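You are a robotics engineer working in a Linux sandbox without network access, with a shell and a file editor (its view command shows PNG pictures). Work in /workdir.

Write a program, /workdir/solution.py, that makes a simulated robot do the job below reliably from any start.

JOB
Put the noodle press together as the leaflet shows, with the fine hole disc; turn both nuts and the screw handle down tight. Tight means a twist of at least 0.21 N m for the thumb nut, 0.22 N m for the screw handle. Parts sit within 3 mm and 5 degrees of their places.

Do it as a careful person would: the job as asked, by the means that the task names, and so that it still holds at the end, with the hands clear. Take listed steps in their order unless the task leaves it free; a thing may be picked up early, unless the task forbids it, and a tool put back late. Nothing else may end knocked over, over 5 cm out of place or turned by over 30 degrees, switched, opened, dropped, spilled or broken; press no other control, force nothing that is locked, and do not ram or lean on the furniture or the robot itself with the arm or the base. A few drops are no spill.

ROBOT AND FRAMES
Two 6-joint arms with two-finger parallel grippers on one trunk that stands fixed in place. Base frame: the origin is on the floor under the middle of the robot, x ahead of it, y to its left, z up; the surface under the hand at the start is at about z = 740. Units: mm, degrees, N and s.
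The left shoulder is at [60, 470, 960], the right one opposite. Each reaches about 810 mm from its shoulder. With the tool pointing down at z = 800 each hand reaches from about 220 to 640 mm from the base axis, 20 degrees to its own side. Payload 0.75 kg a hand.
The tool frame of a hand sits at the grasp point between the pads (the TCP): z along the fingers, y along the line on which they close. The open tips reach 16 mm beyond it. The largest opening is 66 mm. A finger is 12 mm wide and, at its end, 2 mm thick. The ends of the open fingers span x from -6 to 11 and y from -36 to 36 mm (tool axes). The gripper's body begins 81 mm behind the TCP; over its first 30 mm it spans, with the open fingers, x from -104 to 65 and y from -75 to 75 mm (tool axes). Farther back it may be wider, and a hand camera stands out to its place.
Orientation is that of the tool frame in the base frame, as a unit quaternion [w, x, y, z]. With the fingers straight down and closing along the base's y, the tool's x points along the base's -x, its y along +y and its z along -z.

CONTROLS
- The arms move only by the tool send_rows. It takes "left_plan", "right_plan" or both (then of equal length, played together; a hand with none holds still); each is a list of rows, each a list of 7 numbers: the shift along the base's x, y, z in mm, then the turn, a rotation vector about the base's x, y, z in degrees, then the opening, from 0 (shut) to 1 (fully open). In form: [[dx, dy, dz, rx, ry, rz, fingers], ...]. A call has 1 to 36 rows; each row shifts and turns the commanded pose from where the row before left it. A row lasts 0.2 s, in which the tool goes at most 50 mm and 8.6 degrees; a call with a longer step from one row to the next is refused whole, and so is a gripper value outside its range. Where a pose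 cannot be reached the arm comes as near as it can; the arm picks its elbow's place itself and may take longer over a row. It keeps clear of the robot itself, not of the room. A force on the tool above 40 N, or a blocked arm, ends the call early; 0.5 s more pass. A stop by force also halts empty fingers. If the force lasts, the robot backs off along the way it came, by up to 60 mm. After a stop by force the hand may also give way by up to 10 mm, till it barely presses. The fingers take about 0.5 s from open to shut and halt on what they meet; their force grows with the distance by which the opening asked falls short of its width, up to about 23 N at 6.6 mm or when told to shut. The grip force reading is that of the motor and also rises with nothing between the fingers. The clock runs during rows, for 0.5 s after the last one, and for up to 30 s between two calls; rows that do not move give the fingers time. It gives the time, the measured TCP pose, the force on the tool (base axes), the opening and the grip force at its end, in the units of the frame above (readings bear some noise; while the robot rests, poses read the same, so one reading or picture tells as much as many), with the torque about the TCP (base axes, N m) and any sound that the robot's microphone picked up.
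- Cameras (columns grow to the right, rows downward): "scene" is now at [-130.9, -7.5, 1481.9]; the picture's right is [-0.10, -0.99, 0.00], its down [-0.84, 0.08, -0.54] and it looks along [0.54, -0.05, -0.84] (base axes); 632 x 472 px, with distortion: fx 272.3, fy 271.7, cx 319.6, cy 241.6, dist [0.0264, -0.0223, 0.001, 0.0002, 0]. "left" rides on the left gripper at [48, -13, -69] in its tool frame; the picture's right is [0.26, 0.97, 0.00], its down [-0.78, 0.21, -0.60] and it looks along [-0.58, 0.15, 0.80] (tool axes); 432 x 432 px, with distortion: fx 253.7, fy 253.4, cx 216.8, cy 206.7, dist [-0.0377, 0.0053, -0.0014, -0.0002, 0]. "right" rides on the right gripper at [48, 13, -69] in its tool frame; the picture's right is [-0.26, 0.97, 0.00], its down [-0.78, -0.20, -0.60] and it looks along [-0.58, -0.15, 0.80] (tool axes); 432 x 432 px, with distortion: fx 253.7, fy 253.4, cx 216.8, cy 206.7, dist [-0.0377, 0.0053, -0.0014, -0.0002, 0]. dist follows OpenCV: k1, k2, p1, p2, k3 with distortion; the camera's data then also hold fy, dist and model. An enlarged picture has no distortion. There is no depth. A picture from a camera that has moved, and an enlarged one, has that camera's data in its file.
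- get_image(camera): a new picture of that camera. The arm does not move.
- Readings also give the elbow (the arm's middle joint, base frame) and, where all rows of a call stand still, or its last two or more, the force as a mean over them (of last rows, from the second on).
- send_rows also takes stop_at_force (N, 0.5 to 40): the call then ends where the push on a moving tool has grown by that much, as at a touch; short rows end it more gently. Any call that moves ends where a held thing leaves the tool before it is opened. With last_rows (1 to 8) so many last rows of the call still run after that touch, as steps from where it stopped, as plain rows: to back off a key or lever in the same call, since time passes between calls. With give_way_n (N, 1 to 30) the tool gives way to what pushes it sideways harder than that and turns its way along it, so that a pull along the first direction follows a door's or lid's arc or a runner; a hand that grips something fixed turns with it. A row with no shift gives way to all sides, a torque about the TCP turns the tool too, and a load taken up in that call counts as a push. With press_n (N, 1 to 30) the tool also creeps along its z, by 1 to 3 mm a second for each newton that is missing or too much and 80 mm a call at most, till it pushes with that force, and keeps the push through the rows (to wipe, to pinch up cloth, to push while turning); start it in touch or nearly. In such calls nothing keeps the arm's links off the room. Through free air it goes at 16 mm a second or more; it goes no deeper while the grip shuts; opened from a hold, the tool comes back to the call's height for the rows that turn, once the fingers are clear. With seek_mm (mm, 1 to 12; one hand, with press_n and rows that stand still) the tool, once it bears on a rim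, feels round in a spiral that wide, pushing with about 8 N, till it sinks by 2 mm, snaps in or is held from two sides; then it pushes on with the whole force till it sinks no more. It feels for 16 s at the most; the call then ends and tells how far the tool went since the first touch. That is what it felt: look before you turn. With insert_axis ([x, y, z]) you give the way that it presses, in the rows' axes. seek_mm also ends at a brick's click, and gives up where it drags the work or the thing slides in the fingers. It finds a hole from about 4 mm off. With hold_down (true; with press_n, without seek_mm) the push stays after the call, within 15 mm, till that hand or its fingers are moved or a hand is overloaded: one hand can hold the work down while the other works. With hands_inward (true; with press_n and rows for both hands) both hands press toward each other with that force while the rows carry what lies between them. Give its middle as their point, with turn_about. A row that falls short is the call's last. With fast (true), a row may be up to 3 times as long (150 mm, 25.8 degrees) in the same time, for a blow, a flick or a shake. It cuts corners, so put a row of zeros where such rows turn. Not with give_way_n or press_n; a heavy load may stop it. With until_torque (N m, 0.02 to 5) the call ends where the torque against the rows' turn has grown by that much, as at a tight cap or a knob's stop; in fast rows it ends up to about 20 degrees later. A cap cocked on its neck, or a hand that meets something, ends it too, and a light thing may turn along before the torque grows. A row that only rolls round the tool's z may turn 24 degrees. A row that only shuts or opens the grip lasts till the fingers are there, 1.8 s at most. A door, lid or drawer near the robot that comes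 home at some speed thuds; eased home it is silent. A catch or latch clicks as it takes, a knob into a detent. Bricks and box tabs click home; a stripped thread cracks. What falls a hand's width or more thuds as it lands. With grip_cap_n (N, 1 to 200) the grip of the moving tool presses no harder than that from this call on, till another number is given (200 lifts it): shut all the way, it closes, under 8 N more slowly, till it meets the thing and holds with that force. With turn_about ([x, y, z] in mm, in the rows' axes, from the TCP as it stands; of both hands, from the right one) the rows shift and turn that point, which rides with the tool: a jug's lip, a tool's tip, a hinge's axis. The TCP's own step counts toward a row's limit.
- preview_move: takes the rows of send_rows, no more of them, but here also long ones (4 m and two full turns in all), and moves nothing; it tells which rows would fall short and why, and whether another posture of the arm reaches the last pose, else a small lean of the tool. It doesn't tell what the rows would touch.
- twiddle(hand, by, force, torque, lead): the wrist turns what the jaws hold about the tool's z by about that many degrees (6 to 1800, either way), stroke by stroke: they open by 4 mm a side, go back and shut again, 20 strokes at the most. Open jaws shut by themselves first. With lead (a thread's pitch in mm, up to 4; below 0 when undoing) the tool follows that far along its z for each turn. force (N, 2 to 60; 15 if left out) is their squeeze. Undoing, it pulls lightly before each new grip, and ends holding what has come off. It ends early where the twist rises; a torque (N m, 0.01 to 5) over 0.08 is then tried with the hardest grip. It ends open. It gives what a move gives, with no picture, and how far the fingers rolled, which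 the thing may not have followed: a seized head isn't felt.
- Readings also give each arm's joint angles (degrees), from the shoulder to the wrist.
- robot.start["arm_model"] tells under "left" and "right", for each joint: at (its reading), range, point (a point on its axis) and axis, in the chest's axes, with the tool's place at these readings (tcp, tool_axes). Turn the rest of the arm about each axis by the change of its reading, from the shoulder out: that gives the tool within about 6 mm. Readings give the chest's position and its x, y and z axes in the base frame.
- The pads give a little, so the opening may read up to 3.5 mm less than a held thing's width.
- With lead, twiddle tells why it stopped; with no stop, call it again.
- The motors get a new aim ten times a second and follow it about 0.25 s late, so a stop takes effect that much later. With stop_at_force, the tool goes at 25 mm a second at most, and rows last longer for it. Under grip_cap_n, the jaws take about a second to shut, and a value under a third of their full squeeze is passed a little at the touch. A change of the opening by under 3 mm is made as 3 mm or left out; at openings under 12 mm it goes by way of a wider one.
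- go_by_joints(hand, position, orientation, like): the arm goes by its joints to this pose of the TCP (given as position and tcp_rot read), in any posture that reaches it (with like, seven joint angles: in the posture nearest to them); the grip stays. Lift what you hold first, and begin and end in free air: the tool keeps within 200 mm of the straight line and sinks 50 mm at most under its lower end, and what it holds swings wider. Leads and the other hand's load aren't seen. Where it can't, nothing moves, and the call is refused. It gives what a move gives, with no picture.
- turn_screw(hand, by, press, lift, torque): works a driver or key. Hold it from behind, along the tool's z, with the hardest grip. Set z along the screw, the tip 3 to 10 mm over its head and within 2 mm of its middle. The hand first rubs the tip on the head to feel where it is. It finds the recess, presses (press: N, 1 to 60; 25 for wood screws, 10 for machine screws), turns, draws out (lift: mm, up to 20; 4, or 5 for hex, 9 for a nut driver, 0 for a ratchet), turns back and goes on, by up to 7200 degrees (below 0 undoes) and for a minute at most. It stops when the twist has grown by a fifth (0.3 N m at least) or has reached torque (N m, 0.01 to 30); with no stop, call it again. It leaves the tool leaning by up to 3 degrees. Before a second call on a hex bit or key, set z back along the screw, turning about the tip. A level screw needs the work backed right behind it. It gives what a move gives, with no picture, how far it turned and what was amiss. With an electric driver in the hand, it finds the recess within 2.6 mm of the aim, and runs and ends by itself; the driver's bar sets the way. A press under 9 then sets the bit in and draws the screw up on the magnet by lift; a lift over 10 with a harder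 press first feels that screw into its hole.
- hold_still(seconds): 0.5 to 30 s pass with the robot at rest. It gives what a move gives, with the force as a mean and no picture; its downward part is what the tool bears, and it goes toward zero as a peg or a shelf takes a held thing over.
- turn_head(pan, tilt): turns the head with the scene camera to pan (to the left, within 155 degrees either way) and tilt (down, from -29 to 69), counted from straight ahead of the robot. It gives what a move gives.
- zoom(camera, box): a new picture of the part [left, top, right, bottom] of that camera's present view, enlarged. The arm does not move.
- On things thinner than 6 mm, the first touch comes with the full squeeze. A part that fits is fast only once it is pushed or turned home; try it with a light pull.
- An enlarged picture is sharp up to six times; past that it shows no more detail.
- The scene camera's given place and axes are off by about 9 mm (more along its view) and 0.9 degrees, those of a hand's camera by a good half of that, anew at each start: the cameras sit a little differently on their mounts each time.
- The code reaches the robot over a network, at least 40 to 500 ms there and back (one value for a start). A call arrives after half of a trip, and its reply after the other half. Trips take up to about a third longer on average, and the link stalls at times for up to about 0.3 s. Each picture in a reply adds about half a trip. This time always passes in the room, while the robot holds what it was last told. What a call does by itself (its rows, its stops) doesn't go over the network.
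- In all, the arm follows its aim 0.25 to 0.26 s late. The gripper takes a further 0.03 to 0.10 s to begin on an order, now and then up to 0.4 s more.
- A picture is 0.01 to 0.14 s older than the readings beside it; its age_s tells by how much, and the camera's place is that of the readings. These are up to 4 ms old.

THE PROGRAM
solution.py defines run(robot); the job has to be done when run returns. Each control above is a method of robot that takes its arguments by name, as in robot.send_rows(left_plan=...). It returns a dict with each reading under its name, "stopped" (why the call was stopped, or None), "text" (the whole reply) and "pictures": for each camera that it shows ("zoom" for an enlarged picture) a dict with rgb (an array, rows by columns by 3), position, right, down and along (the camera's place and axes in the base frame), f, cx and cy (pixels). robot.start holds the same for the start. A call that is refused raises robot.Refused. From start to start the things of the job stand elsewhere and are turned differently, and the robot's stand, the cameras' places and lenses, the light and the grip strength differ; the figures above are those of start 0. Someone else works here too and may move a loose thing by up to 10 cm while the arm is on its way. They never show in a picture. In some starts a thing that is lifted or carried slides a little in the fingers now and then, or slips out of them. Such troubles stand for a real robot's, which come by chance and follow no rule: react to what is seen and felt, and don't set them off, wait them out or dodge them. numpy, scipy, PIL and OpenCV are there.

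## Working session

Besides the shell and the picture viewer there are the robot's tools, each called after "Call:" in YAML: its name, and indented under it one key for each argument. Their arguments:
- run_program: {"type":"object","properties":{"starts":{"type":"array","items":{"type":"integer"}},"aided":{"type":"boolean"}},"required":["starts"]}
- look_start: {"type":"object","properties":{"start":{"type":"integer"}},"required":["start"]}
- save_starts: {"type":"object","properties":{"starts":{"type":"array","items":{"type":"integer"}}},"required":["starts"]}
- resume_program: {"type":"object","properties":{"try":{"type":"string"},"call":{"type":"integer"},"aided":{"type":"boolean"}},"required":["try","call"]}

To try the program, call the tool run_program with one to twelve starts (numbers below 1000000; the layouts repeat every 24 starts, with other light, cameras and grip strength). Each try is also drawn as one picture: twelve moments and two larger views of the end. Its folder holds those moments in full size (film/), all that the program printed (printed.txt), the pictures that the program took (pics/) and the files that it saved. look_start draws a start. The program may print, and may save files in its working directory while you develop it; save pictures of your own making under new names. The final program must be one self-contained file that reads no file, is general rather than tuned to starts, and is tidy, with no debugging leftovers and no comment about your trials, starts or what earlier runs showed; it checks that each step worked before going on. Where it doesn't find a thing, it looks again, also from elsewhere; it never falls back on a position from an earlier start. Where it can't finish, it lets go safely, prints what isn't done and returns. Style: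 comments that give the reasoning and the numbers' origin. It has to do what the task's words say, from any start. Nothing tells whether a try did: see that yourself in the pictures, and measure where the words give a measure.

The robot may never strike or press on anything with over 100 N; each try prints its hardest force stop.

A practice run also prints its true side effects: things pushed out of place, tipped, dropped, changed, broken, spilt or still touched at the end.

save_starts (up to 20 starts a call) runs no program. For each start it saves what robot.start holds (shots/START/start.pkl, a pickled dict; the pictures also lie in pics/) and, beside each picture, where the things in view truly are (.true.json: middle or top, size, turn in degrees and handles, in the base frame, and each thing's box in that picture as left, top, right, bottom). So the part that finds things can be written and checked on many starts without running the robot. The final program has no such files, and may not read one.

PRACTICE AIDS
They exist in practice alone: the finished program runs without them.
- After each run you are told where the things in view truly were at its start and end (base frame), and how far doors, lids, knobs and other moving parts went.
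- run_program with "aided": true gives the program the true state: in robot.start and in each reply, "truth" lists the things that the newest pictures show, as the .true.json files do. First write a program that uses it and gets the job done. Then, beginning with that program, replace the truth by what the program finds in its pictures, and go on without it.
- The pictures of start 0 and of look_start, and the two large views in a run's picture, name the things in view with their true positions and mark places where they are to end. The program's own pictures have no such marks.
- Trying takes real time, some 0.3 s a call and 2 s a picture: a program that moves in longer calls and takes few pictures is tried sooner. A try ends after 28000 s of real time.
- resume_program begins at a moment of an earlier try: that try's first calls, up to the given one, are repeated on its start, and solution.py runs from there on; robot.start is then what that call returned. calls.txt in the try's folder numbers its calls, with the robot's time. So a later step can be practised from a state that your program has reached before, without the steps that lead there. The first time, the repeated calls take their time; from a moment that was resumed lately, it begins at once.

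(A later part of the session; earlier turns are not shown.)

```bash
cd /workdir && cat src/87_handle.py src/70_arm.py
```

```text
# ---------------------------------------------------------------- taking and putting

def approach(rig, arm, thing, grip):
    """Brings the open fingers round a thing, looking again as they come nearer."""
    def over(height):
        tool = thing.place @ grip.hold
        return shifted(tool, height * way_out(tool, grip.backward))

    rig.travel(arm, arm.reach(over(60)))
    rig.confirm(arm.camera, thing)
    arm.glide(over(30), 12)
    rig.confirm(arm.camera, thing)
    for _ in range(3):
        arm.settle(over(16), -10 * way_out(arm.place, grip.backward))
        rig.confirm(arm.camera, thing)
        if norm(gap(arm.place, over(16))[:2]) < 1:
            break
    arm.glide(over(0), 5)


def holds(arm, width):
    """The pads give, so the opening reads up to 3.5 mm less than the width that they hold."""
    return max(width - 4.5, 0.4) < arm.reading("opening") < width + 2


def look_at_load(rig, arm):
    """Finds how the thing lies in the fingers. It may have slid along the pads, or swung between them."""
    thing = arm.load
    if not holds(arm, arm.held.width):
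        rig.forget(thing)
        raise Trouble(f"the {thing.name} is no longer in the fingers")
    for doubt in (1, 4):
        thing.loosen([doubt, 0.2, doubt, doubt, 2 * doubt, doubt / 2], arm.place)
        if rig.look(arm.camera, thing):
            return
    view, pads = arm.camera.shoot(), apply(arm.place, (2, 0, 9))
    doubt, blockers = np.diag(np.square([4, 4, 4, 5, 5, 5])), rig.blockers(view, thing)
    starts = [turned_about(thing.place, pads, angle * arm.place[:3, 1]) for angle in range(-90, 91, 10)]
    fits = [locate(view, thing.shape, start, doubt, blockers) for start in starts]
    # A pose in which little of the thing shows fits too easily.
    best = max(fits, key=lambda fit: fit.merit * (fit.count > 0.4 * max(other.count for other in fits)))
    if best.merit < 0.5:
        raise Trouble(f"the {thing.name} is not as it should be in the fingers")
    thing.put(arm, best.place, [3, 1, 3, 2, 4, 2], arm.place)
    rig.observe(view, thing, start=best.place)


def as_planned(arm, hold):
    """Whether the held thing lies within 4 mm and 8 degrees of this hold."""
    return norm(gap(arm.load.place @ hold, arm.place) * (1, 1, 1, 0.5, 0.5, 0.5)) < 4


def pick(rig, arm, thing, grip):
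    if arm.load is thing:
        return
    rig.park(rig.other(arm))
    arm.grip(grip.opening)
    approach(rig, arm, thing, grip)
    if thing.kind is DISC and hole_count(arm.camera.shoot(thing.outline), thing) < FEW_HOLES:
        raise WrongDisc("that is not the fine hole disc")
    if lowest_tip(arm.place, grip.opening) < TABLE + 1:
        arm.push(shifted(arm.place, -2.5 * UP))
    arm.grip(0)
    if not holds(arm, grip.width):
        raise Trouble(f"the fingers missed the {thing.name}")
    # Closing draws the thing to the middle between the fingers.
    thing.put(arm, thing.place, [1, 1.5, 1, 2, 2, 1], arm.place)
    arm.load, arm.held, thing.raised, thing.refuted = thing, grip, 0.0, []
    arm.relax()
    arm.glide(shifted(arm.place, (HOVER if grip.backward else 25) * UP), 6)
    look_at_load(rig, arm)


def let_go(arm, parent, place, sigma):
    """Opens the fingers; the thing is then taken to lie at that place."""
    arm.relax()
    arm.load.put(parent, place, sigma)
    arm.load = None
    arm.grip(released(arm.held))


def misfit(thing, seat):
    """How far a thing is from its seat: sideways, in height, and in tilt."""
    off = inv(seat.place) @ thing.place
    return norm(off[:2, 3]), off[2, 3], tilt_of(off)


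def seated(thing, seat):
    aside, height, tilt = misfit(thing, seat)
    return thing.parent is seat.parent and aside < 3 and abs(height) < 3 and tilt < 4


def inspect(rig, arm, thing, doubt, views=1):
    """Finds how a thing sits on the frame, in so many pictures from farther off and from different sides."""
    frame, seen = thing.root, 0
    rig.park(rig.other(arm))
    for rolls in ((-30, 0, 30), (-150, -120, 120, 150), (-90, -60, 60, 90)):
        q = rig.vantage(arm, thing.outline, 230, rolls, but=thing)
        if q is not None and seen < views:
            rig.travel(arm, q)
            arm.grip(WIDEST)
            rig.confirm(arm.camera, frame)
            thing.loosen(np.multiply(doubt, not seen))
            seen += thing in rig.look(arm.camera, frame, thing, points=thing.outline)
    if not seen:
        rig.forget(thing)
        raise Trouble(f"the {thing.name} is not where it was put")


def lay_down(rig, arm, seat):
    """Puts the held thing on the table."""
    thing = arm.load
    rig.travel(arm, arm.reach(seat.way(inv(thing.local))[0]))
    look_at_load(rig, arm)
    _, hover, down = seat.way(inv(thing.local))
    arm.glide(hover, 8)
    for depth in (4, 9):
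        if arm.push(shifted(down, -depth * UP))[2] < -2.5:
            break
    if misfit(thing, seat)[1] > 8:
        raise Trouble(f"something lies where the {thing.name} was to go")
    let_go(arm, None, shifted(seat.place, gap(seat.place, thing.place)[:3] * (1, 1, 0)), flat(3, 3))
    arm.glide(shifted(arm.place, 30 * way_out(arm.place)), 8)
    rig.confirm(arm.camera, thing)


def set_down(rig, arm):
    """Lowers what the hand holds, however that hangs, on the freest spot within reach, till it touches."""
    thing, obstacles = arm.load, rig.obstacles(arm)
    spots = grid(np.arange(rig.near + 90, 600, 35), np.arange(-560, 561, 35), [TABLE + 10])
    for spot in sorted(spots, key=lambda spot: -obstacles.room(np.array([[*spot, 0]]), table=False, enough=130)):
        for roll in (0, 90, -90):
            tool = upright(*spot, bearing(spot - arm.link.shoulder) + roll) @ aimed((0, 0, 0), 0)
            height = min(apply(tool @ thing.local, thing.kind.balls[:, :3])[:, 2].min(), lowest_tip(tool, WIDEST))
            way = [shifted(tool, (TABLE + by - height) * UP) for by in (70, *range(20, -21, -5))]
            if np.isfinite(arm.strain([way[0], way[4]], obstacles)):
                rig.travel(arm, arm.reach(way[0]))
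                for tool in way[1:]:
                    if arm.push(tool, 5)[2] < -5:
                        break
                let_go(arm, None, thing.place, flat(10, 10))
                arm.glide(way[0], 8)
                rig.forget(thing)
                return
    raise Trouble(f"there is no room to put the {thing.name} down")


def bring(rig, arm, seat):
    """Carries the held thing to just over the rim of its seat."""
    def way():
        return seat.way(inv(arm.load.local))

    hold = inv(arm.load.local)
    rig.travel(arm, arm.reach(way()[0]))
    look_at_load(rig, arm)
    if not as_planned(arm, hold) and np.isinf(Planner(rig, arm.load).strain(arm, arm.hold, seat)):
        raise Trouble(f"the {arm.load.name} has slid in the fingers")
    for k in range(1, len(way()) - 1):
        rig.confirm(arm.camera, seat.parent.root)
        arm.glide(way()[k], 10)
    rig.confirm(arm.camera, seat.parent.root)


def line_up(rig, arm, seat, within):
    """Brings the held thing to rest over the rim, true to a picture that shows it together with its seat."""
    def hover():
        return seat.way(inv(thing.local))[-2]

    thing = arm.load
    # What counts is the part of it that meets the rim: for the bar, that is its two ends.
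    rim = [(-STUD, 0, 0), (STUD, 0, 0)] if thing.kind is BAR else [(0, 0, 0)]
    for _ in range(5):
        arm.settle(hover(), within=min(within, 0.7))
        thing.loosen([0.3, 0.1, 0.3, 0.2, 0.5, 0.2], arm.place)
        points = np.r_[thing.outline, thing.outline - (HOVER + 12) * UP, [seat.place[:3, 3]]]
        if thing not in rig.look(arm.camera, seat.parent, thing, points=points):
            look_at_load(rig, arm)
        off = apply(thing.place, rim) - apply(hover() @ thing.local, rim)
        if np.linalg.norm(off[:, :2], axis=1).max() < within:
            break


def lower(rig, arm, seat, within):
    """Lowers the held thing into its seat. Where it is caught on the rim, it is lifted and lined up again."""
    def height():
        return (arm.place - seat.way(inv(arm.load.local))[-1])[2, 3]

    for _ in range(4):
        line_up(rig, arm, seat, within)
        start, depth = arm.place, height()
        # The joints are soft, about 0.6 N a millimetre, so a few millimetres beyond a touch press but lightly.
        for down in [down for down in (HOVER + 7, HOVER + 12) if down < depth] + [depth + (0 if seat.drop else 2)]:
            short = arm.push(shifted(start, -down * UP))
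            if short[2] < -9:
                break
        if height() < 4.5:
            return
        arm.push(start)
    raise Trouble(f"the {arm.load.name} does not go in")


def insert(rig, arm, seat, within):
    """Lowers the held thing, which is over the rim of its seat, lets go and sees how it sits."""
    thing = arm.load
    lower(rig, arm, seat, within)
    if seat.plumb:
        # A nut or the screw stays on the start of its thread, with the fingers round it.
        let_go(arm, seat.parent, thing.place, [1.5, 1.5, 2, 3, 3, 0.5])
    elif seat.sideways:
        let_go(arm, seat.parent, seat.place, flat(2, 0.5))
        arm.glide(shifted(arm.place, 45 * way_out(arm.place, True)), 5)
    else:
        let_go(arm, seat.parent, seat.place, [1.5, 1.5, 2, 3, 3, 0.5])
        arm.glide(shifted(arm.place, 25 * way_out(arm.place)), 6)
        rig.confirm(arm.camera, thing.root)
        if not (rig.look(arm.camera, thing) and seated(thing, seat)):
            inspect(rig, arm, thing, [2, 2, 3, 4, 4, 1])


def centre(rig, arm, dish, seat, within, allowed):
    """Nothing guides the dish to the middle of the base, and it may shift as the fingers open. So it is measured
    from two sides, and taken again till it lies within allowed, which grows with each try."""
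    for allowed in (*np.linspace(allowed, 2.4, 4), np.inf):
        inspect(rig, arm, dish, flat(2.5), views=2)
        options = list(Planner(rig, dish).options(rig.arms)) if allowed < misfit(dish, seat)[0] < 20 else []
        if not options:
            return
        _, arm, grip = min(options, key=rating)
        pick(rig, arm, dish, grip)
        insert(rig, arm, seat.turned(DISH, yaw_of(dish.place) - yaw_of(seat.place)), within)


def drag(rig, frame, haul):
    """Pinches a post and pulls the frame along its path, leg by leg."""
    def post(place):
        return apply(place, (haul.post, 0, PINCH))

    def before(distance):
        return shifted(haul.hold, post(frame.place) - post(haul.path[0]) + distance * way_off(haul.hold))

    arm = haul.arm
    rig.park(rig.other(arm))
    arm.grip(36)
    rig.travel(arm, arm.reach(before(55)))
    rig.confirm(arm.camera, frame)
    arm.settle(before(25), -10 * way_off(haul.hold))
    rig.confirm(arm.camera, frame)
    arm.glide(before(0), 5)
    try:
        arm.grip(0)
        if not holds(arm, 14):
            raise Trouble("the fingers missed the post")
        start, lag = shifted(arm.place, -post(frame.place)), np.zeros(3)
        for place in [*haul.path[2:-1:2], *haul.path[-1:] * 4]:
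            was = arm.place
            # The soft arm trails its command by up to 3 cm under this load; each leg allows for the last one's lag.
            lag = arm.push(shifted(start, post(place) + lag), 5) * (1, 1, 0)
            frame.local = towed(frame.place, haul.post, gap(was, arm.place)[:3] * (1, 1, 0))
            frame.loosen([3, 3, 1, 1, 1, 3])
            rig.confirm(arm.camera, frame)
            if not holds(arm, 14) or tilt_of(frame.place) > 6 or norm(lag) > 45:
                raise Trouble("the frame does not follow")
            if workable(arm, frame.place, 10) and norm(post(frame.place) - post(haul.path[-1])) < 8:
                break
    finally:
        arm.relax()
        arm.grip(36)
        arm.glide(shifted(arm.place, 45 * way_off(haul.hold)), 8)
        frame.put(None, FRAME.lying(*frame.place[:2, 3], yaw_of(frame.place)), flat(4, 3))
    rig.confirm(arm.camera, frame)
# ---------------------------------------------------------------- moving one arm

class Trouble(Exception):
    """A step did not work as it should."""


class WrongDisc(Trouble):
    """Seen from near, the disc is not the one with the fine holes."""


# Joint ranges, less a margin for the friction: a command out of reach would be cut short without notice.
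LOW, HIGH = np.array([-120, -60, 28, -120, 8, -170.0]), np.array([120, 70, 165, 120, 122, 170.0])
PARK = np.array([0, -25, 105, 0, 100, 0.0])  # high at its own side, out of the scene camera's way
JOINT_ERROR = [1.0, 0.6, 0.8, 2.5, 1.7, 1.5]  # standard deviation of true angle less reading
STRAY = np.array([1.5, 1.5, 1.5, 0.3, 0.3, 0.3])  # the rest of the error, which changes over some 60 degrees of travel
RUN_UP = np.array([0.3, 0.45, 0.4, 0.45, 0.5, 0.8])  # the last stretch of a fine move: 2 to 3 mm for each joint


def spare(q):
    """How far the joints are from the ends of their ranges."""
    return np.minimum(q - LOW, HIGH - q).min()


class Arm(Node):
    """Where the hand truly is, and how to get it somewhere in spite of the joints' friction.

    Friction acts like play: a joint moves only while its command is a whole band ahead of it. goal is where
    the joints are meant to be and pull is how far the command is ahead of that, in bands.
    """

    def __init__(self, rig, hand):
        self.rig, self.hand, self.link = rig, hand, Linkage(rig.last, hand)
        self.belief, self.parent, self.slots = rig.belief, None, rig.belief.add(self, 15)
        self.belief.spread[self.slots, self.slots] = np.diag(np.square([*JOINT_ERROR, 1.5, 1.5, 1.5, *STRAY]))
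        self.errors = np.zeros(15)  # of six joints, of the shoulder's place, and the stray part
        self.q = self.joints
        self.update()
        self.goal, self.pull = self.q, np.zeros(6)
        self.order, self.load, self.held = WIDEST, None, None  # the opening asked for; what it carries, and by which grip
        self.shunned = np.zeros((0, 6))  # joint angles at which something went wrong
        self.camera = Camera(rig, hand, self, [3.5] * 3 + [0.35] * 3)

    # ---- where it is

    def reading(self, name):
        return self.rig.last[f"{self.hand}_{name}"]

    @property
    def joints(self):
        return np.delete(self.reading("joint angles"), 2) * self.link.mirror

    @property
    def twist(self):
        """The torque against turning clockwise, with the wrist's own friction in it."""
        return -self.read[:3, 2] @ self.reading("torque")

    @property
    def opening(self):
        return round(max(self.reading("opening"), 0) * 2) / 2

    @property
    def hold(self):
        """Its grip, as the load was last seen to lie in it."""
        return self.held._replace(hold=inv(self.load.local))

    def update(self):
        self.called = pose(self.reading("position"), Rotation.from_quat(np.roll(self.reading("tcp_rot"), -1)).as_matrix())
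        self.note(self.called)

    def note(self, read):
        # The pose is given more finely than the joint angles are.
        q = self.link.inverse(read, self.joints)
        q = self.joints if q is None else q
        keep = np.exp(-max(norm((q - self.q) * (1, 1, 1, 1, 1, 0.3)) - 0.15, 0) / 60)
        stray = slice(self.slots.stop - 6, self.slots.stop)
        self.belief.spread[stray] *= keep
        self.belief.spread[:, stray] *= keep
        self.belief.spread[stray, stray] += np.diag(STRAY ** 2) * (1 - keep ** 2)
        self.errors[9:] *= keep
        self.read, self.q = read, q
        self.correct(0)

    def correct(self, by):
        self.errors += by
        self.local = self.at(self.q)

    def rates(self):
        joints = [gap(self.local, self.at(self.q + step)) * 100 for step in np.eye(6) / 100]
        return np.c_[np.transpose(joints), np.eye(6, 3), np.eye(6)]

    @property
    def _rest(self):
        return self.errors[9:] + np.r_[self.errors[6:9], 0, 0, 0]

    def at(self, q):
        """The true pose of the tool at these readings."""
        return nudged(self.link.forward(q + self.errors[:6]), self._rest)

    def solve(self, tool, near=None):
        """The readings at which the tool truly has this pose; None if they are out of range."""
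        q = self.link.inverse(nudged(tool, -self._rest), near)
        return q - self.errors[:6] if q is not None and spare(q - self.errors[:6]) > 0 else None

    def reach(self, tool, near=None):
        q = self.solve(tool, near)
        if q is None:
            raise Trouble(f"the {self.hand} hand cannot reach that far")
        return q

    def balls(self, q=None, opening=None):
        """Balls that fill the fingers, and those that fill the rest of the hand and the forearm."""
        elbow, wrist, tool = self.link.chain((self.q if q is None else q) + self.errors[:6])
        tool = nudged(tool, self._rest)
        fingers, body = hand_balls(self.hand, self.opening if opening is None else opening)
        forearm = np.c_[np.linspace(elbow, wrist, 7), np.full(7, 40)]
        return moved_balls(tool, fingers), np.r_[moved_balls(tool, body), forearm]

    def strain(self, tools, obstacles, opening=WIDEST, least=3.0):
        """How awkward it is for the hand to go through these poses; infinite if it cannot."""
        joints = [self.solve(tool) for tool in tools]
        if any(q is None for q in joints) or np.ptp(joints, axis=0).max() > 60:
            return np.inf
        play, room = spare(np.array(joints)), np.inf
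        for q in joints[::-1]:
            fingers, body = self.balls(q, opening)
            # The bulky part of the hand is known less well than the fingers, and swings wider.
            room = min(room, obstacles.room(fingers, table=False), obstacles.room(body) - 5)
            if room < least or play < 2.5:
                return np.inf
        mishaps = (cdist(self.shunned, joints, "chebyshev").min(1) < 12).sum()
        return 4 / (room + 1 - least) ** 0.7 + 6 / play + abs(joints[0][3]) / 80 + abs(joints[0][5]) / 500 + mishaps ** 2

    # ---- moving

    def _send(self, rows, **options):
        """Plays the rows; gives the reason for a stop, if there was one."""
        for first in range(0, len(rows), 36):
            plan = [[*map(float, row), self.order / WIDEST] for row in rows[first:first + 36]]
            stopped = self.rig.call("send_rows", **{self.hand + "_plan": plan}, **options)["stopped"]
            if stopped:
                self.forget_command()
                if "held thing left" in stopped:
                    if self.load:
                        self.rig.forget(self.load)
                    raise Trouble("a thing slipped out of the fingers")
                return stopped
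        return None

    def slack(self, q):
        """How far each joint sags, and half its play. At the shoulder both grow with the load, so with the reach."""
        _, wrist, tool = self.link.chain(q)
        load = norm((wrist + 90 * tool[:3, 2] - self.link.shoulder)[:2]) / 500
        return (np.array([0, 1.45 * load + 0.15, 0.25, 0, -0.08, 0]),
                np.array([0.14, 0.77 * load + 0.45, 0.43, 0.16, 0.18, 0.14]))

    def command(self, q):
        sag, band = self.slack(q)
        return self.link.forward(q - sag + self.pull * band)

    def forget_command(self):
        """For when the robot has set the command to the measured pose."""
        sag, band = self.slack(self.q)
        self.goal, self.pull = self.q, (sag / band).clip(-1, 1)

    def follow(self, path, learn=1.0, **options):
        """Takes the joints along the path, a row for each point. Of what they then still lack, the share learn
        is put down to the command, so that the next move makes up for it; in touch with something that is 0."""
        aim, mark, rows = self.command(self.goal), self.goal, []
        for q in path:
            moves = abs(q - mark) > 0.06
            self.pull, mark = np.where(moves, np.sign(q - mark), self.pull), np.where(moves, q, mark)
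            step, aim = gap(aim, self.command(q)), self.command(q)
            count = int(max(norm(step[:3]) / 49, norm(step[3:]) / (23.5 if options.get("fast") else 8.5))) + 1
            rows += [step / count] * count
        idle = abs(np.diff([self.goal, *path], axis=0)).sum(0) < 0.15
        self.goal = path[-1]
        stopped = self._send(rows + [np.zeros(6)], **options)
        if stopped and "torque grew" not in stopped:
            raise Trouble(f"the {self.hand} hand met something")
        if not stopped:
            lack = learn * (self.goal - self.q)
            self.goal, self.pull = self.goal - lack, (self.pull + idle * lack / self.slack(self.q)[1]).clip(-1, 1)
        return stopped

    def eased(self, stops, pace=36.0):
        """A path through these joint angles that starts and ends gently, at most pace mm a row."""
        stops = np.array(stops)
        lengths = [max(norm(gap(self.at(a), self.at(b))[:3]) / pace, abs(b - a).max() / (pace / 5), 1e-6)
                   for a, b in zip(stops, stops[1:])]
        marks = np.r_[0, np.cumsum(lengths)]
        count = int(marks[-1]) + 3
        speed = np.minimum(np.minimum(np.arange(count), np.arange(count)[::-1]) + 0.7, 3)
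        along = np.cumsum(speed) / speed.sum() * marks[-1]
        return np.transpose([np.interp(along, marks, column) for column in stops.T])

    def line(self, tool, pace):
        """The joint angles along the straight line from where the hand is meant to be to this pose."""
        start, path = self.at(self.goal), [self.goal]
        way = gap(start, tool)
        count = int(max(norm(way[:3]), 3 * norm(way[3:])) / pace) + 1
        for k in range(count):
            path.append(self.reach(nudged(start, way * (k + 1) / count), path[-1]))
        return path[1:]

    def glide(self, tool, pace=8.0, learn=1.0, **options):
        return self.follow(self.line(tool, pace), learn, **options)

    def settle(self, tool, onward=-10 * UP, within=0.7):
        """Comes to rest at a pose nearby, each joint arriving the way that it has to go on: then the friction
        is the same each time, and the stroke onward runs straight."""
        q = self.reach(tool, self.goal)
        stroke = (self.reach(shifted(tool, onward), q) - q) / norm(onward)
        side = np.where(abs(stroke) > 0.006, np.sign(stroke), (-1, 1, 1, 1, -1, -1))
        # Each try lands some 0.4 mm off by chance, so only the first one is believed in full.
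        for times, learn in ((1, 1), (1, 0.6), (1, 0.5), (1.5, 0.5), (1.5, 0.5)):
            back = times * RUN_UP * side + 3 * stroke
            self.follow([*self.eased([self.goal, q - back], 15)[1:], q - back, q - back / 2, q], learn)
            if norm(gap(self.place, tool) * (1, 1, 0.4, 0.7, 0.7, 0.4)) < within:
                break

    def push(self, tool, pace=3.0):
        """Goes for a pose that may lie beyond a touch; gives the shift that the hand is then short of it."""
        self.glide(tool, pace, learn=0)
        return gap(self.place, tool)[:3]

    def relax(self):
        """Takes the command back to where the hand is, so that it presses on nothing."""
        step, self.goal = gap(self.command(self.goal), self.command(self.q)), self.q
        self._send([step / 4] * 4)

    def rest(self):
        """Takes the command to the middle of the joints' play, where they do not creep."""
        aim, self.pull = self.command(self.goal), np.zeros(6)
        self._send([gap(aim, self.command(self.goal)) / 2] * 2)

    def roll(self, to, fast=False, **options):
        """Turns the wrist alone, to that angle."""
        count = int(abs(to - self.goal[5]) / (23 if fast else 8.3)) + 1
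        return self.follow(np.linspace(self.goal, [*self.goal[:5], to], count + 1)[1:], fast=fast, **options)

    def grip(self, opening):
        if opening != self.order:
            self.order = opening
            self._send([np.zeros(6)] * 2)
```

```bash
cd /workdir && cat src/80_rig.py src/75_find.py src/60_room.py
```

```text
# ---------------------------------------------------------------- the robot and what it knows of the table

class Rig:
    def __init__(self, robot):
        self.robot, self.last = robot, robot.start
        self.belief, self.things = Belief(), []
        self.ghosts = []  # kinds and last poses of things that went missing since the table was last looked over
        self.near = ZONE[0, 0]  # how near to the robot the table is known to reach
        self.arms = [Arm(self, "left"), Arm(self, "right")]
        self.head = Camera(self, "scene", None, [9.0] * 3 + [0.9] * 3)

    def ask(self, name, **arguments):
        try:
            return getattr(self.robot, name)(**arguments)
        except self.robot.Refused as refusal:
            raise Trouble(f"the robot refused {name}: {refusal}") from refusal

    def call(self, name, **arguments):
        self.last = self.ask(name, **arguments)
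        for arm in self.arms:
            arm.update()
        return self.last

    def other(self, arm):
        return self.arms[arm is self.arms[0]]

    # ---- looking

    def blockers(self, view, but=None):
        out = [(thing.shape, thing.place) for thing in self.things if thing is not but]
        for arm in self.arms:
            if arm is not but:
                out.append((jaws(arm.opening), arm.place))
            if arm is not view.camera.arm:
                out.append((Balls(arm.balls()[1]), np.eye(4)))
        return out

    def shown(self, view, thing):
        """How many samples of a thing that picture would show, were it where it is thought to be."""
        return len(Trace(view, thing.shape, thing.place, self.blockers(view, thing)))

    def fitted(self, view, node, start):
        view.place = view.camera.place
        shape = jaws(node.opening) if node in self.arms else node.shape
        spread, blockers = self.belief.expect(node, view.camera)[1], self.blockers(view, node)
        if start is not None:
            return refine(view, shape, start, node.place, spread, blockers, 5)
        fit = locate(view, shape, node.place, spread, blockers)
        if fit.score < 0.7:
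            # The belief may be surer than it should be: a far better fit at three times the doubt overrules it.
            free = locate(view, shape, node.place, 9 * spread, blockers)
            if free.merit > max(fit.merit + 0.1, 0.5):
                return free
        return fit

    def observe(self, view, node, least=0.45, start=None):
        """Fits a thing, or an arm's own fingers, to a picture and learns from the fit if it is a good one.
        Given a start, the fit is sought only there."""
        fit = self.fitted(view, node, start)
        good = fit.score > least and fit.count >= 12 and fit.surprise < 45
        if good:
            self.belief.take(node, view.camera, fit)
            view.place = view.camera.place
        return good

    def picture(self, camera, *things, points=None):
        """A picture of these things (or of those points), wide enough for the doubt about where they are."""
        doubt = max(np.sqrt(np.trace(self.belief.between(thing, camera)[1][:3, :3])) for thing in things)
        return camera.shoot(np.vstack([thing.outline for thing in things]) if points is None else points, 5 + 2 * doubt)

    def look(self, camera, *things, points=None):
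        """Gives those of the things that one new picture shows."""
        view = self.picture(camera, *things, points=points)
        return [thing for thing in things if self.observe(view, thing)]

    def confirm(self, camera, thing):
        """Makes sure that a loose thing is still about where it was. One that has gone is forgotten."""
        was = thing.outline
        thing.loosen(flat(0.7, 0.5))
        view = self.picture(camera, thing)
        if self.observe(view, thing):
            return
        if self.shown(view, thing) < 25:
            self.look(self.head, thing)
            return
        # It may have been nudged, or else it may lean on something.
        for doubt in (flat(10, 8), [0, 0, 6, 7, 7, 0]):
            thing.loosen(doubt)
            if self.observe(self.picture(camera, thing), thing, least=0.6):
                if cdist(thing.outline, was).min(1).max() < 8:
                    return
                break
        else:
            thing.refuted.append(thing.middle)
            self.forget(thing)
        raise Trouble(f"the {thing.name} is not where it was")

    def forget(self, thing):
        """Has a thing searched for anew, along with what it bears."""
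        gone = [other for other in self.things if thing in (other, other.root)]
        self.things = [other for other in self.things if other not in gone]
        self.ghosts += [(other.kind, other.place) for other in gone if other.parent not in self.arms]
        thing.put(None, thing.place, np.zeros(6))
        thing.raised, thing.moved = 0.0, True
        for arm in self.arms:
            arm.load = None if arm.load is thing else arm.load

    def ground(self, points, stands=True):
        """How high over the table a thing would lie at each of these points."""
        out = np.zeros(len(points))
        for thing in self.things:
            x, y, _ = abs(apply(inv(thing.place), points)).T
            if thing.kind is FRAME:
                out[(x < 95) & (y < 65)] = BASE_TOP
            elif thing.kind is STAND and stands:
                out[np.hypot(x, y) < 18] = STAND_TOP
        return out

    def candidates(self, view, masks, thing, lies, zone):
        """The merit and the pose of each place at which a picture may show the thing, in one of these lies."""
        def ground(points):
            return np.maximum(thing.raised, self.ground(points) * (kind is not FRAME))

        kind, blockers = thing.kind, self.blockers(view, thing)
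        doubt = np.diag(np.square([5, 5, 0.012 * (view.eye[2] - TABLE), 1, 1, 4]))
        taken = Obstacles([(other.kind, other.place) for other in self.things
                           if other.root is not thing and other.kind is not LEAFLET])
        for place in scan(view, masks, kind, lies, ground, blockers, zone):
            fit = locate(view, kind.shape, place, doubt, blockers)
            shown = fit.count / max(len(Trace(view, kind.shape, fit.place, spacing=4.0, whole=True)), 1)
            merit = fit.merit * min(1, 0.35 + shown, 0.4 + colour_share(view, masks, kind, fit.place)[0])
            # The fit may float a little along the line of sight; the thing itself lies on the ground.
            lying = nudged(place, gap(place, fit.place) * (0, 0, 0, 0, 0, 1))
            middle, height = apply(fit.place, kind.shape.middle), apply(lying, kind.shape.middle)
            middle += (middle - view.eye) * (height[2] - middle[2]) / (middle[2] - view.eye[2])
            lying = shifted(lying, middle - height)
            # Its middle is in no other thing, though its rim may seem to be, if it leans on one.
            free = taken.room(moved_balls(lying, np.r_[kind.balls, [[*kind.shape.middle, 8]]]), table=False) > -8
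            if free and (view.camera.arm or all(norm(middle - point) > 12 for point in thing.refuted)):
                yield merit, lying

    def discover(self, view, things, zone=ZONE):
        """Searches a picture for things whose places are unknown or in doubt, and takes in those that it finds."""
        masks = colours(view) if things else None
        for thing in things:
            kind, known = thing.kind, thing in self.things
            found = list(self.candidates(view, masks, thing, kind.lies, zone))
            if thing.moved and kind.fallen:
                found += self.candidates(view, masks, thing, kind.fallen, zone)
            merit, best = max(found, key=rating, default=(0, None))
            # True fits score 0.5 to 0.95. It takes more to move a known thing than to find a missing one.
            if merit < 0.45 + 0.1 * known or known and norm(apply(best, kind.shape.middle) - thing.middle) < 8:
                continue
            # Of the turns that look alike, the one nearest to its last keeps what it bears on the right side.
            turn = yaw_of(thing.place) - yaw_of(best)
            thing.put(None, best @ spun(turn - wrap(turn, kind.period or 360)), flat(25, 8))
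            self.things += [node for node in self.belief.nodes
                            if isinstance(node, Thing) and node.root is thing and node not in self.things]
            self.observe(view, thing, start=thing.place)

    # ---- keeping clear

    def layout(self, but=()):
        return [(thing.kind, thing.place) for thing in self.things if thing not in but] + self.ghosts

    def obstacles(self, arm):
        return Obstacles(self.layout(but=[arm.load]), np.vstack(self.other(arm).balls()))

    def swept(self, arm, q):
        """Balls for the arm at these joint angles, with what it carries."""
        balls = list(arm.balls(q))
        if arm.load:
            balls.append(moved_balls(arm.at(q) @ arm.load.local, arm.load.kind.balls))
        return np.vstack(balls)

    def free_way(self, arm, q):
        """A path by the joints, as low as 20 mm of room on the way allows (less where it starts and ends)."""
        def ladder(q):
            """Ever higher poses over this one: straight up while that is in reach, then by the shoulder."""
            rungs = [q]
            for _ in range(6):
                top = rungs[-1]
                higher = arm.solve(shifted(arm.at(top), 55 * UP), top)
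                if higher is None:
                    by = np.clip(top[1] + 35, 0, 9)
                    higher = top + (0, -by, 0, 0, np.clip(HIGH[4] - 3 - top[4], 0, by), 0)
                rungs.append(higher)
            return rungs

        def clear(q, margin):
            tip = arm.at(q)[:3, 3]
            need = min(margin, *(room - 1.5 + margin * norm(tip - place) / 130 for room, place in ends))
            return obstacles.room(self.swept(arm, q)) > need

        obstacles = self.obstacles(arm)
        ends = [(obstacles.room(self.swept(arm, end)), arm.at(end)[:3, 3]) for end in (arm.goal, q)]
        up, down = ladder(arm.goal), ladder(q)
        # While something is missing it may be anywhere, so the hand first rises over the tallest of the things.
        lowest = sum(arm.at(rung)[2, 3] < TABLE + 300 for rung in up[:-1]) if self.ghosts else 0
        for margin in (20, 10, 4):
            for first, last in sorted(itertools.product(range(lowest, 7), range(7)), key=sum):
                stops = up[:first + 1] + down[last::-1]
                if all(clear(point, margin) for point in arm.eased(stops, 14)):
                    return arm.eased(stops, margin + 8 if arm.load else margin + 18)
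        return None

    def back_out(self, arm):
        """Takes a hand that cannot rise to where it can: straight back or sideways, whichever has the most room."""
        def room(way):
            shifts = [way * k / 8 for k in range(1, 9)] + [way + 30 * UP, way + 60 * UP]
            joints = [arm.solve(shifted(tool, by), arm.goal) for by in shifts]
            return sum(-99 if q is None else -np.exp(-obstacles.room(self.swept(arm, q)) / 4) for q in joints)

        tool, obstacles = arm.at(arm.goal), self.obstacles(arm)
        ways = [length * way for length in (45, 90) for way in (-tool[:3, 2], UP, *unit(ring_of(1, 0.1, 12)))]
        arm.glide(shifted(tool, max(ways, key=room)), 6)

    def travel(self, arm, q):
        path = self.free_way(arm, q)
        if path is None:
            self.back_out(arm)
            path = self.free_way(arm, q)
        if path is None:
            raise Trouble(f"there is no free way for the {arm.hand} hand")
        arm.follow(path)

    def park(self, arm):
        if abs(arm.goal - PARK).max() > 8:
            self.travel(arm, PARK)

    # ---- choosing poses

    def vantage(self, arm, points, distance, rolls=range(-150, 151, 30), but=None):
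        """Joint angles at which the hand's camera has the best sight of the points, past the open fingers."""
        obstacles, best, point = self.obstacles(arm), (np.inf, None), points.mean(0)
        blockers = [(thing.shape, thing.place) for thing in self.things if thing is not but]
        ahead = apply(arm.camera.local, unit((0, -0.22, 1)) * distance)
        for roll, tilt in itertools.product(rolls, (0, 15, 30)):
            turn = rot((0, 0, bearing(point - arm.link.shoulder))) @ rot((0, 180 - tilt, 0)) @ rot((0, 0, roll))
            tool = pose(point - turn @ ahead, turn)
            cost = arm.strain([tool], obstacles, least=25) + tilt / 30
            if cost < best[0]:
                cost += 5 * hidden(points, (tool @ arm.camera.local)[:3, 3], blockers).mean()
                best = min(best, (cost, arm.solve(tool)), key=rating)
        return best[1]
# ---------------------------------------------------------------- finding things anywhere on the table

ZONE = np.array([[220, -640], [760, 640]])  # the part of the table that the arms can work on


def colours(view):
    """Masks for the parts' colours, judged against the table's white in the same picture."""
    smooth = cv2.blur(view.rgb, (3, 3))
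    pixel = view.project(grid(np.arange(340, 620, 12), np.arange(-600, 600, 12), [TABLE]))
    pixel = pixel[view.inside(pixel)]
    table = view.sample(pixel, smooth) if len(pixel) > 50 else smooth[::9, ::9].reshape(-1, 3)
    white = table[table.sum(1) >= np.quantile(table.sum(1), 0.6)].mean(0).astype(np.float32) + 2
    red, green, blue = ((smooth[..., k] + np.float32(2)) / white[k] for k in range(3))
    # Red and blue over green are about 0.7 and 0.8 for the paint, 1.4 and 0.3 for brass and wood,
    # and 1.8 and 0.7 for the handle.
    masks = {"green": red < 0.88 * green, "brass": (blue < 0.58 * green) & (red > 1.05 * green),
             "red": (red > 1.4 * green) & (blue > 0.45 * green)}
    return {**masks, "grey": ~(masks["green"] | masks["brass"] | masks["red"])}


def near_edge(view):
    """The x at which the white top begins."""
    xs = np.arange(ZONE[0, 0], 450, 3.0)
    blue = view.sample(view.project(grid(xs, np.arange(-450, 451, 30), [TABLE])).reshape(len(xs), -1, 2))[..., 2]
    level = np.quantile(blue, 0.6, axis=1)
    return xs[np.argmax(level > 0.85 * level.max())]


def colour_share(view, masks, kind, place, offsets=np.zeros((1, 3))):
    """The share of a kind's spots that show their colour (for its worst colour), at each shifted place."""
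    shares = []
    for colour, spots in kind.spots.items():
        u, v = view.project(apply(place, spots) + offsets[:, None]).astype(int).transpose(2, 0, 1)
        inside = (u >= 0) & (u < view.width) & (v >= 0) & (v < view.height)
        shares.append((masks[colour][v * inside, u * inside] & inside).mean(1))
    return np.min(shares, 0)


def scan(view, masks, kind, lies, ground, blockers, zone):
    """Tries a kind at every place in the zone, in each of these lies; gives the likely poses, the best first.
    ground tells the height of what it would lie on."""
    cell = 0.2 * (view.eye[2] - TABLE) + 20
    found = []
    for x, y in itertools.product(*(np.arange(a + cell / 2, b + cell / 2, cell) for a, b in zone.T)):
        centre = np.array([x, y, TABLE])
        if view.local(centre)[2] < 60 or not view.inside(view.project(centre), -cell * view.scale(centre) / 2):
            continue
        # Coarse enough that the thing spans some 60 pixels; steps of two of those, or 6 degrees, still hit its edges.
        shrink = int(np.clip(round(min(kind.shape.size, 260) * view.scale(centre) / 60), 1, 6))
        steps = np.arange(-cell / 2, cell / 2, 2 * shrink / view.scale(centre))
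        offsets = grid(steps, steps, [0])
        offsets[:, 2] = ground(centre + offsets)
        for lie in lies:
            place = shifted(lie, centre)
            share = colour_share(view, masks, kind, place, offsets)
            some, share = offsets[share > 0.45], share[share > 0.45]
            if not len(some):
                continue
            place, some = shifted(place, some.mean(0)), some - some.mean(0)
            trace = Trace(view, kind.shape, place, spacing=2 * shrink, most=60, whole=True)
            maps = view.edge_maps(shrink)
            u, v = ((view.project(apply(place, trace.points) + some[:, None]) + 0.5) / shrink).astype(int).transpose(2, 0, 1)
            edges = maps[trace.directions(place), v.clip(0, maps.shape[1] - 1), u.clip(0, maps.shape[2] - 1)]
            score = edges @ trace.weight / trace.weight.sum() * (1 + share)
            for _ in range(2):
                best = score.argmax()
                found.append((score[best], shifted(place, some[best])))
                score[np.linalg.norm(some - some[best], axis=1) < 25] = 0
    places = []
    for _, place in sorted(found, key=lambda item: -item[0]):
        if all(norm(gap(place, other) * (1, 1, 1, 0.2, 0.2, 0.2)) > 15 for other in places):
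            spots = apply(place, np.vstack(list(kind.spots.values())))
            if hidden(spots, view.eye, blockers).mean() < 0.6:
                places.append(place)
                if len(places) == 8:
                    break
    return places


FEW_HOLES = 13  # the fine disc has 37, of which fingers and glare may hide half; the other has one star


def hole_count(view, disc):
    """How many dark holes a disc shows within its plain rim."""
    steps = np.arange(-24, 24, 0.25)
    face = view.sample(view.project(apply(disc.place, grid(steps, steps, [3]))).reshape(len(steps), -1, 2))
    face = face[..., 0] - face[..., 2]  # brass is far more red than blue; what shows through a hole is not
    # Holes of about 3 mm stand out as dips between blurs of 0.7 and 2 mm.
    dips = cv2.GaussianBlur(face, (0, 0), 8) - cv2.GaussianBlur(face, (0, 0), 3)
    radius = np.hypot(*np.meshgrid(steps, steps))
    deepest = (dips == cv2.dilate(dips, np.ones((13, 13)))) & (radius < 20)
    return int((dips[deepest] > 0.35 * dips[deepest].max()).sum())
# ---------------------------------------------------------------- keeping clear

def moved_balls(place, balls):
    return np.c_[apply(place, balls[:, :3]), balls[:, 3]]


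PLATFORM = slab((-300, -700, 780), (195, 700, 838))  # what the arms are bolted to


class Obstacles:
    """The table, the robot's platform, the bulk of some things, and some balls (the other arm)."""

    def __init__(self, things, balls=None):
        blocks = [(place @ pose(block[:3]), block[3:]) for kind, place in things for block in kind.bulk]
        blocks.append((pose(PLATFORM[:3]), PLATFORM[3:]))
        back = np.array([inv(place) for place, _ in blocks]).reshape(-1, 4, 4)
        self.turns, self.shifts = back[:, :3, :3], back[:, :3, 3]
        self.sizes = np.array([size for _, size in blocks]).reshape(-1, 5)
        self.centres = np.array([place[:3, 3] for place, _ in blocks]).reshape(-1, 3)
        self.radii = np.hypot(np.hypot(*self.sizes[:, :2].T) + self.sizes[:, 3], self.sizes[:, 2])
        self.balls = balls

    def room(self, balls, table=True, enough=40.0):
        """The least gap between the balls and any obstacle, up to enough."""
        points, radius = balls[:, :3], balls[:, 3]
        least = min(enough, (points[:, 2] - radius).min() - TABLE) if table else enough
        low, high = (points - radius[:, None]).min(0), (points + radius[:, None]).max(0)
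        near = np.linalg.norm(self.centres - self.centres.clip(low, high), axis=1) < self.radii + enough
        if near.any():
            hx, hy, hz, r, wall = self.sizes[near].T[:, :, None]
            x, y, z = np.abs(self.turns[near] @ points.T + self.shifts[near][:, :, None]).transpose(1, 0, 2)
            x, y, z = x - hx, y - hy, z - hz
            out = np.hypot(x.clip(0), y.clip(0)) + np.minimum(np.maximum(x, y), 0) - r
            out = np.maximum(out, -out - wall)
            distance = np.hypot(out.clip(0), z.clip(0)) + np.minimum(np.maximum(out, z), 0)
            least = min(least, (distance - radius).min())
        if self.balls is not None:
            other = self.balls[:, :3]
            other = self.balls[np.linalg.norm(other - other.clip(low, high), axis=1) < self.balls[:, 3] + enough]
            if len(other):
                least = min(least, (cdist(points, other[:, :3]) - radius[:, None] - other[:, 3]).min())
        return float(least)
```

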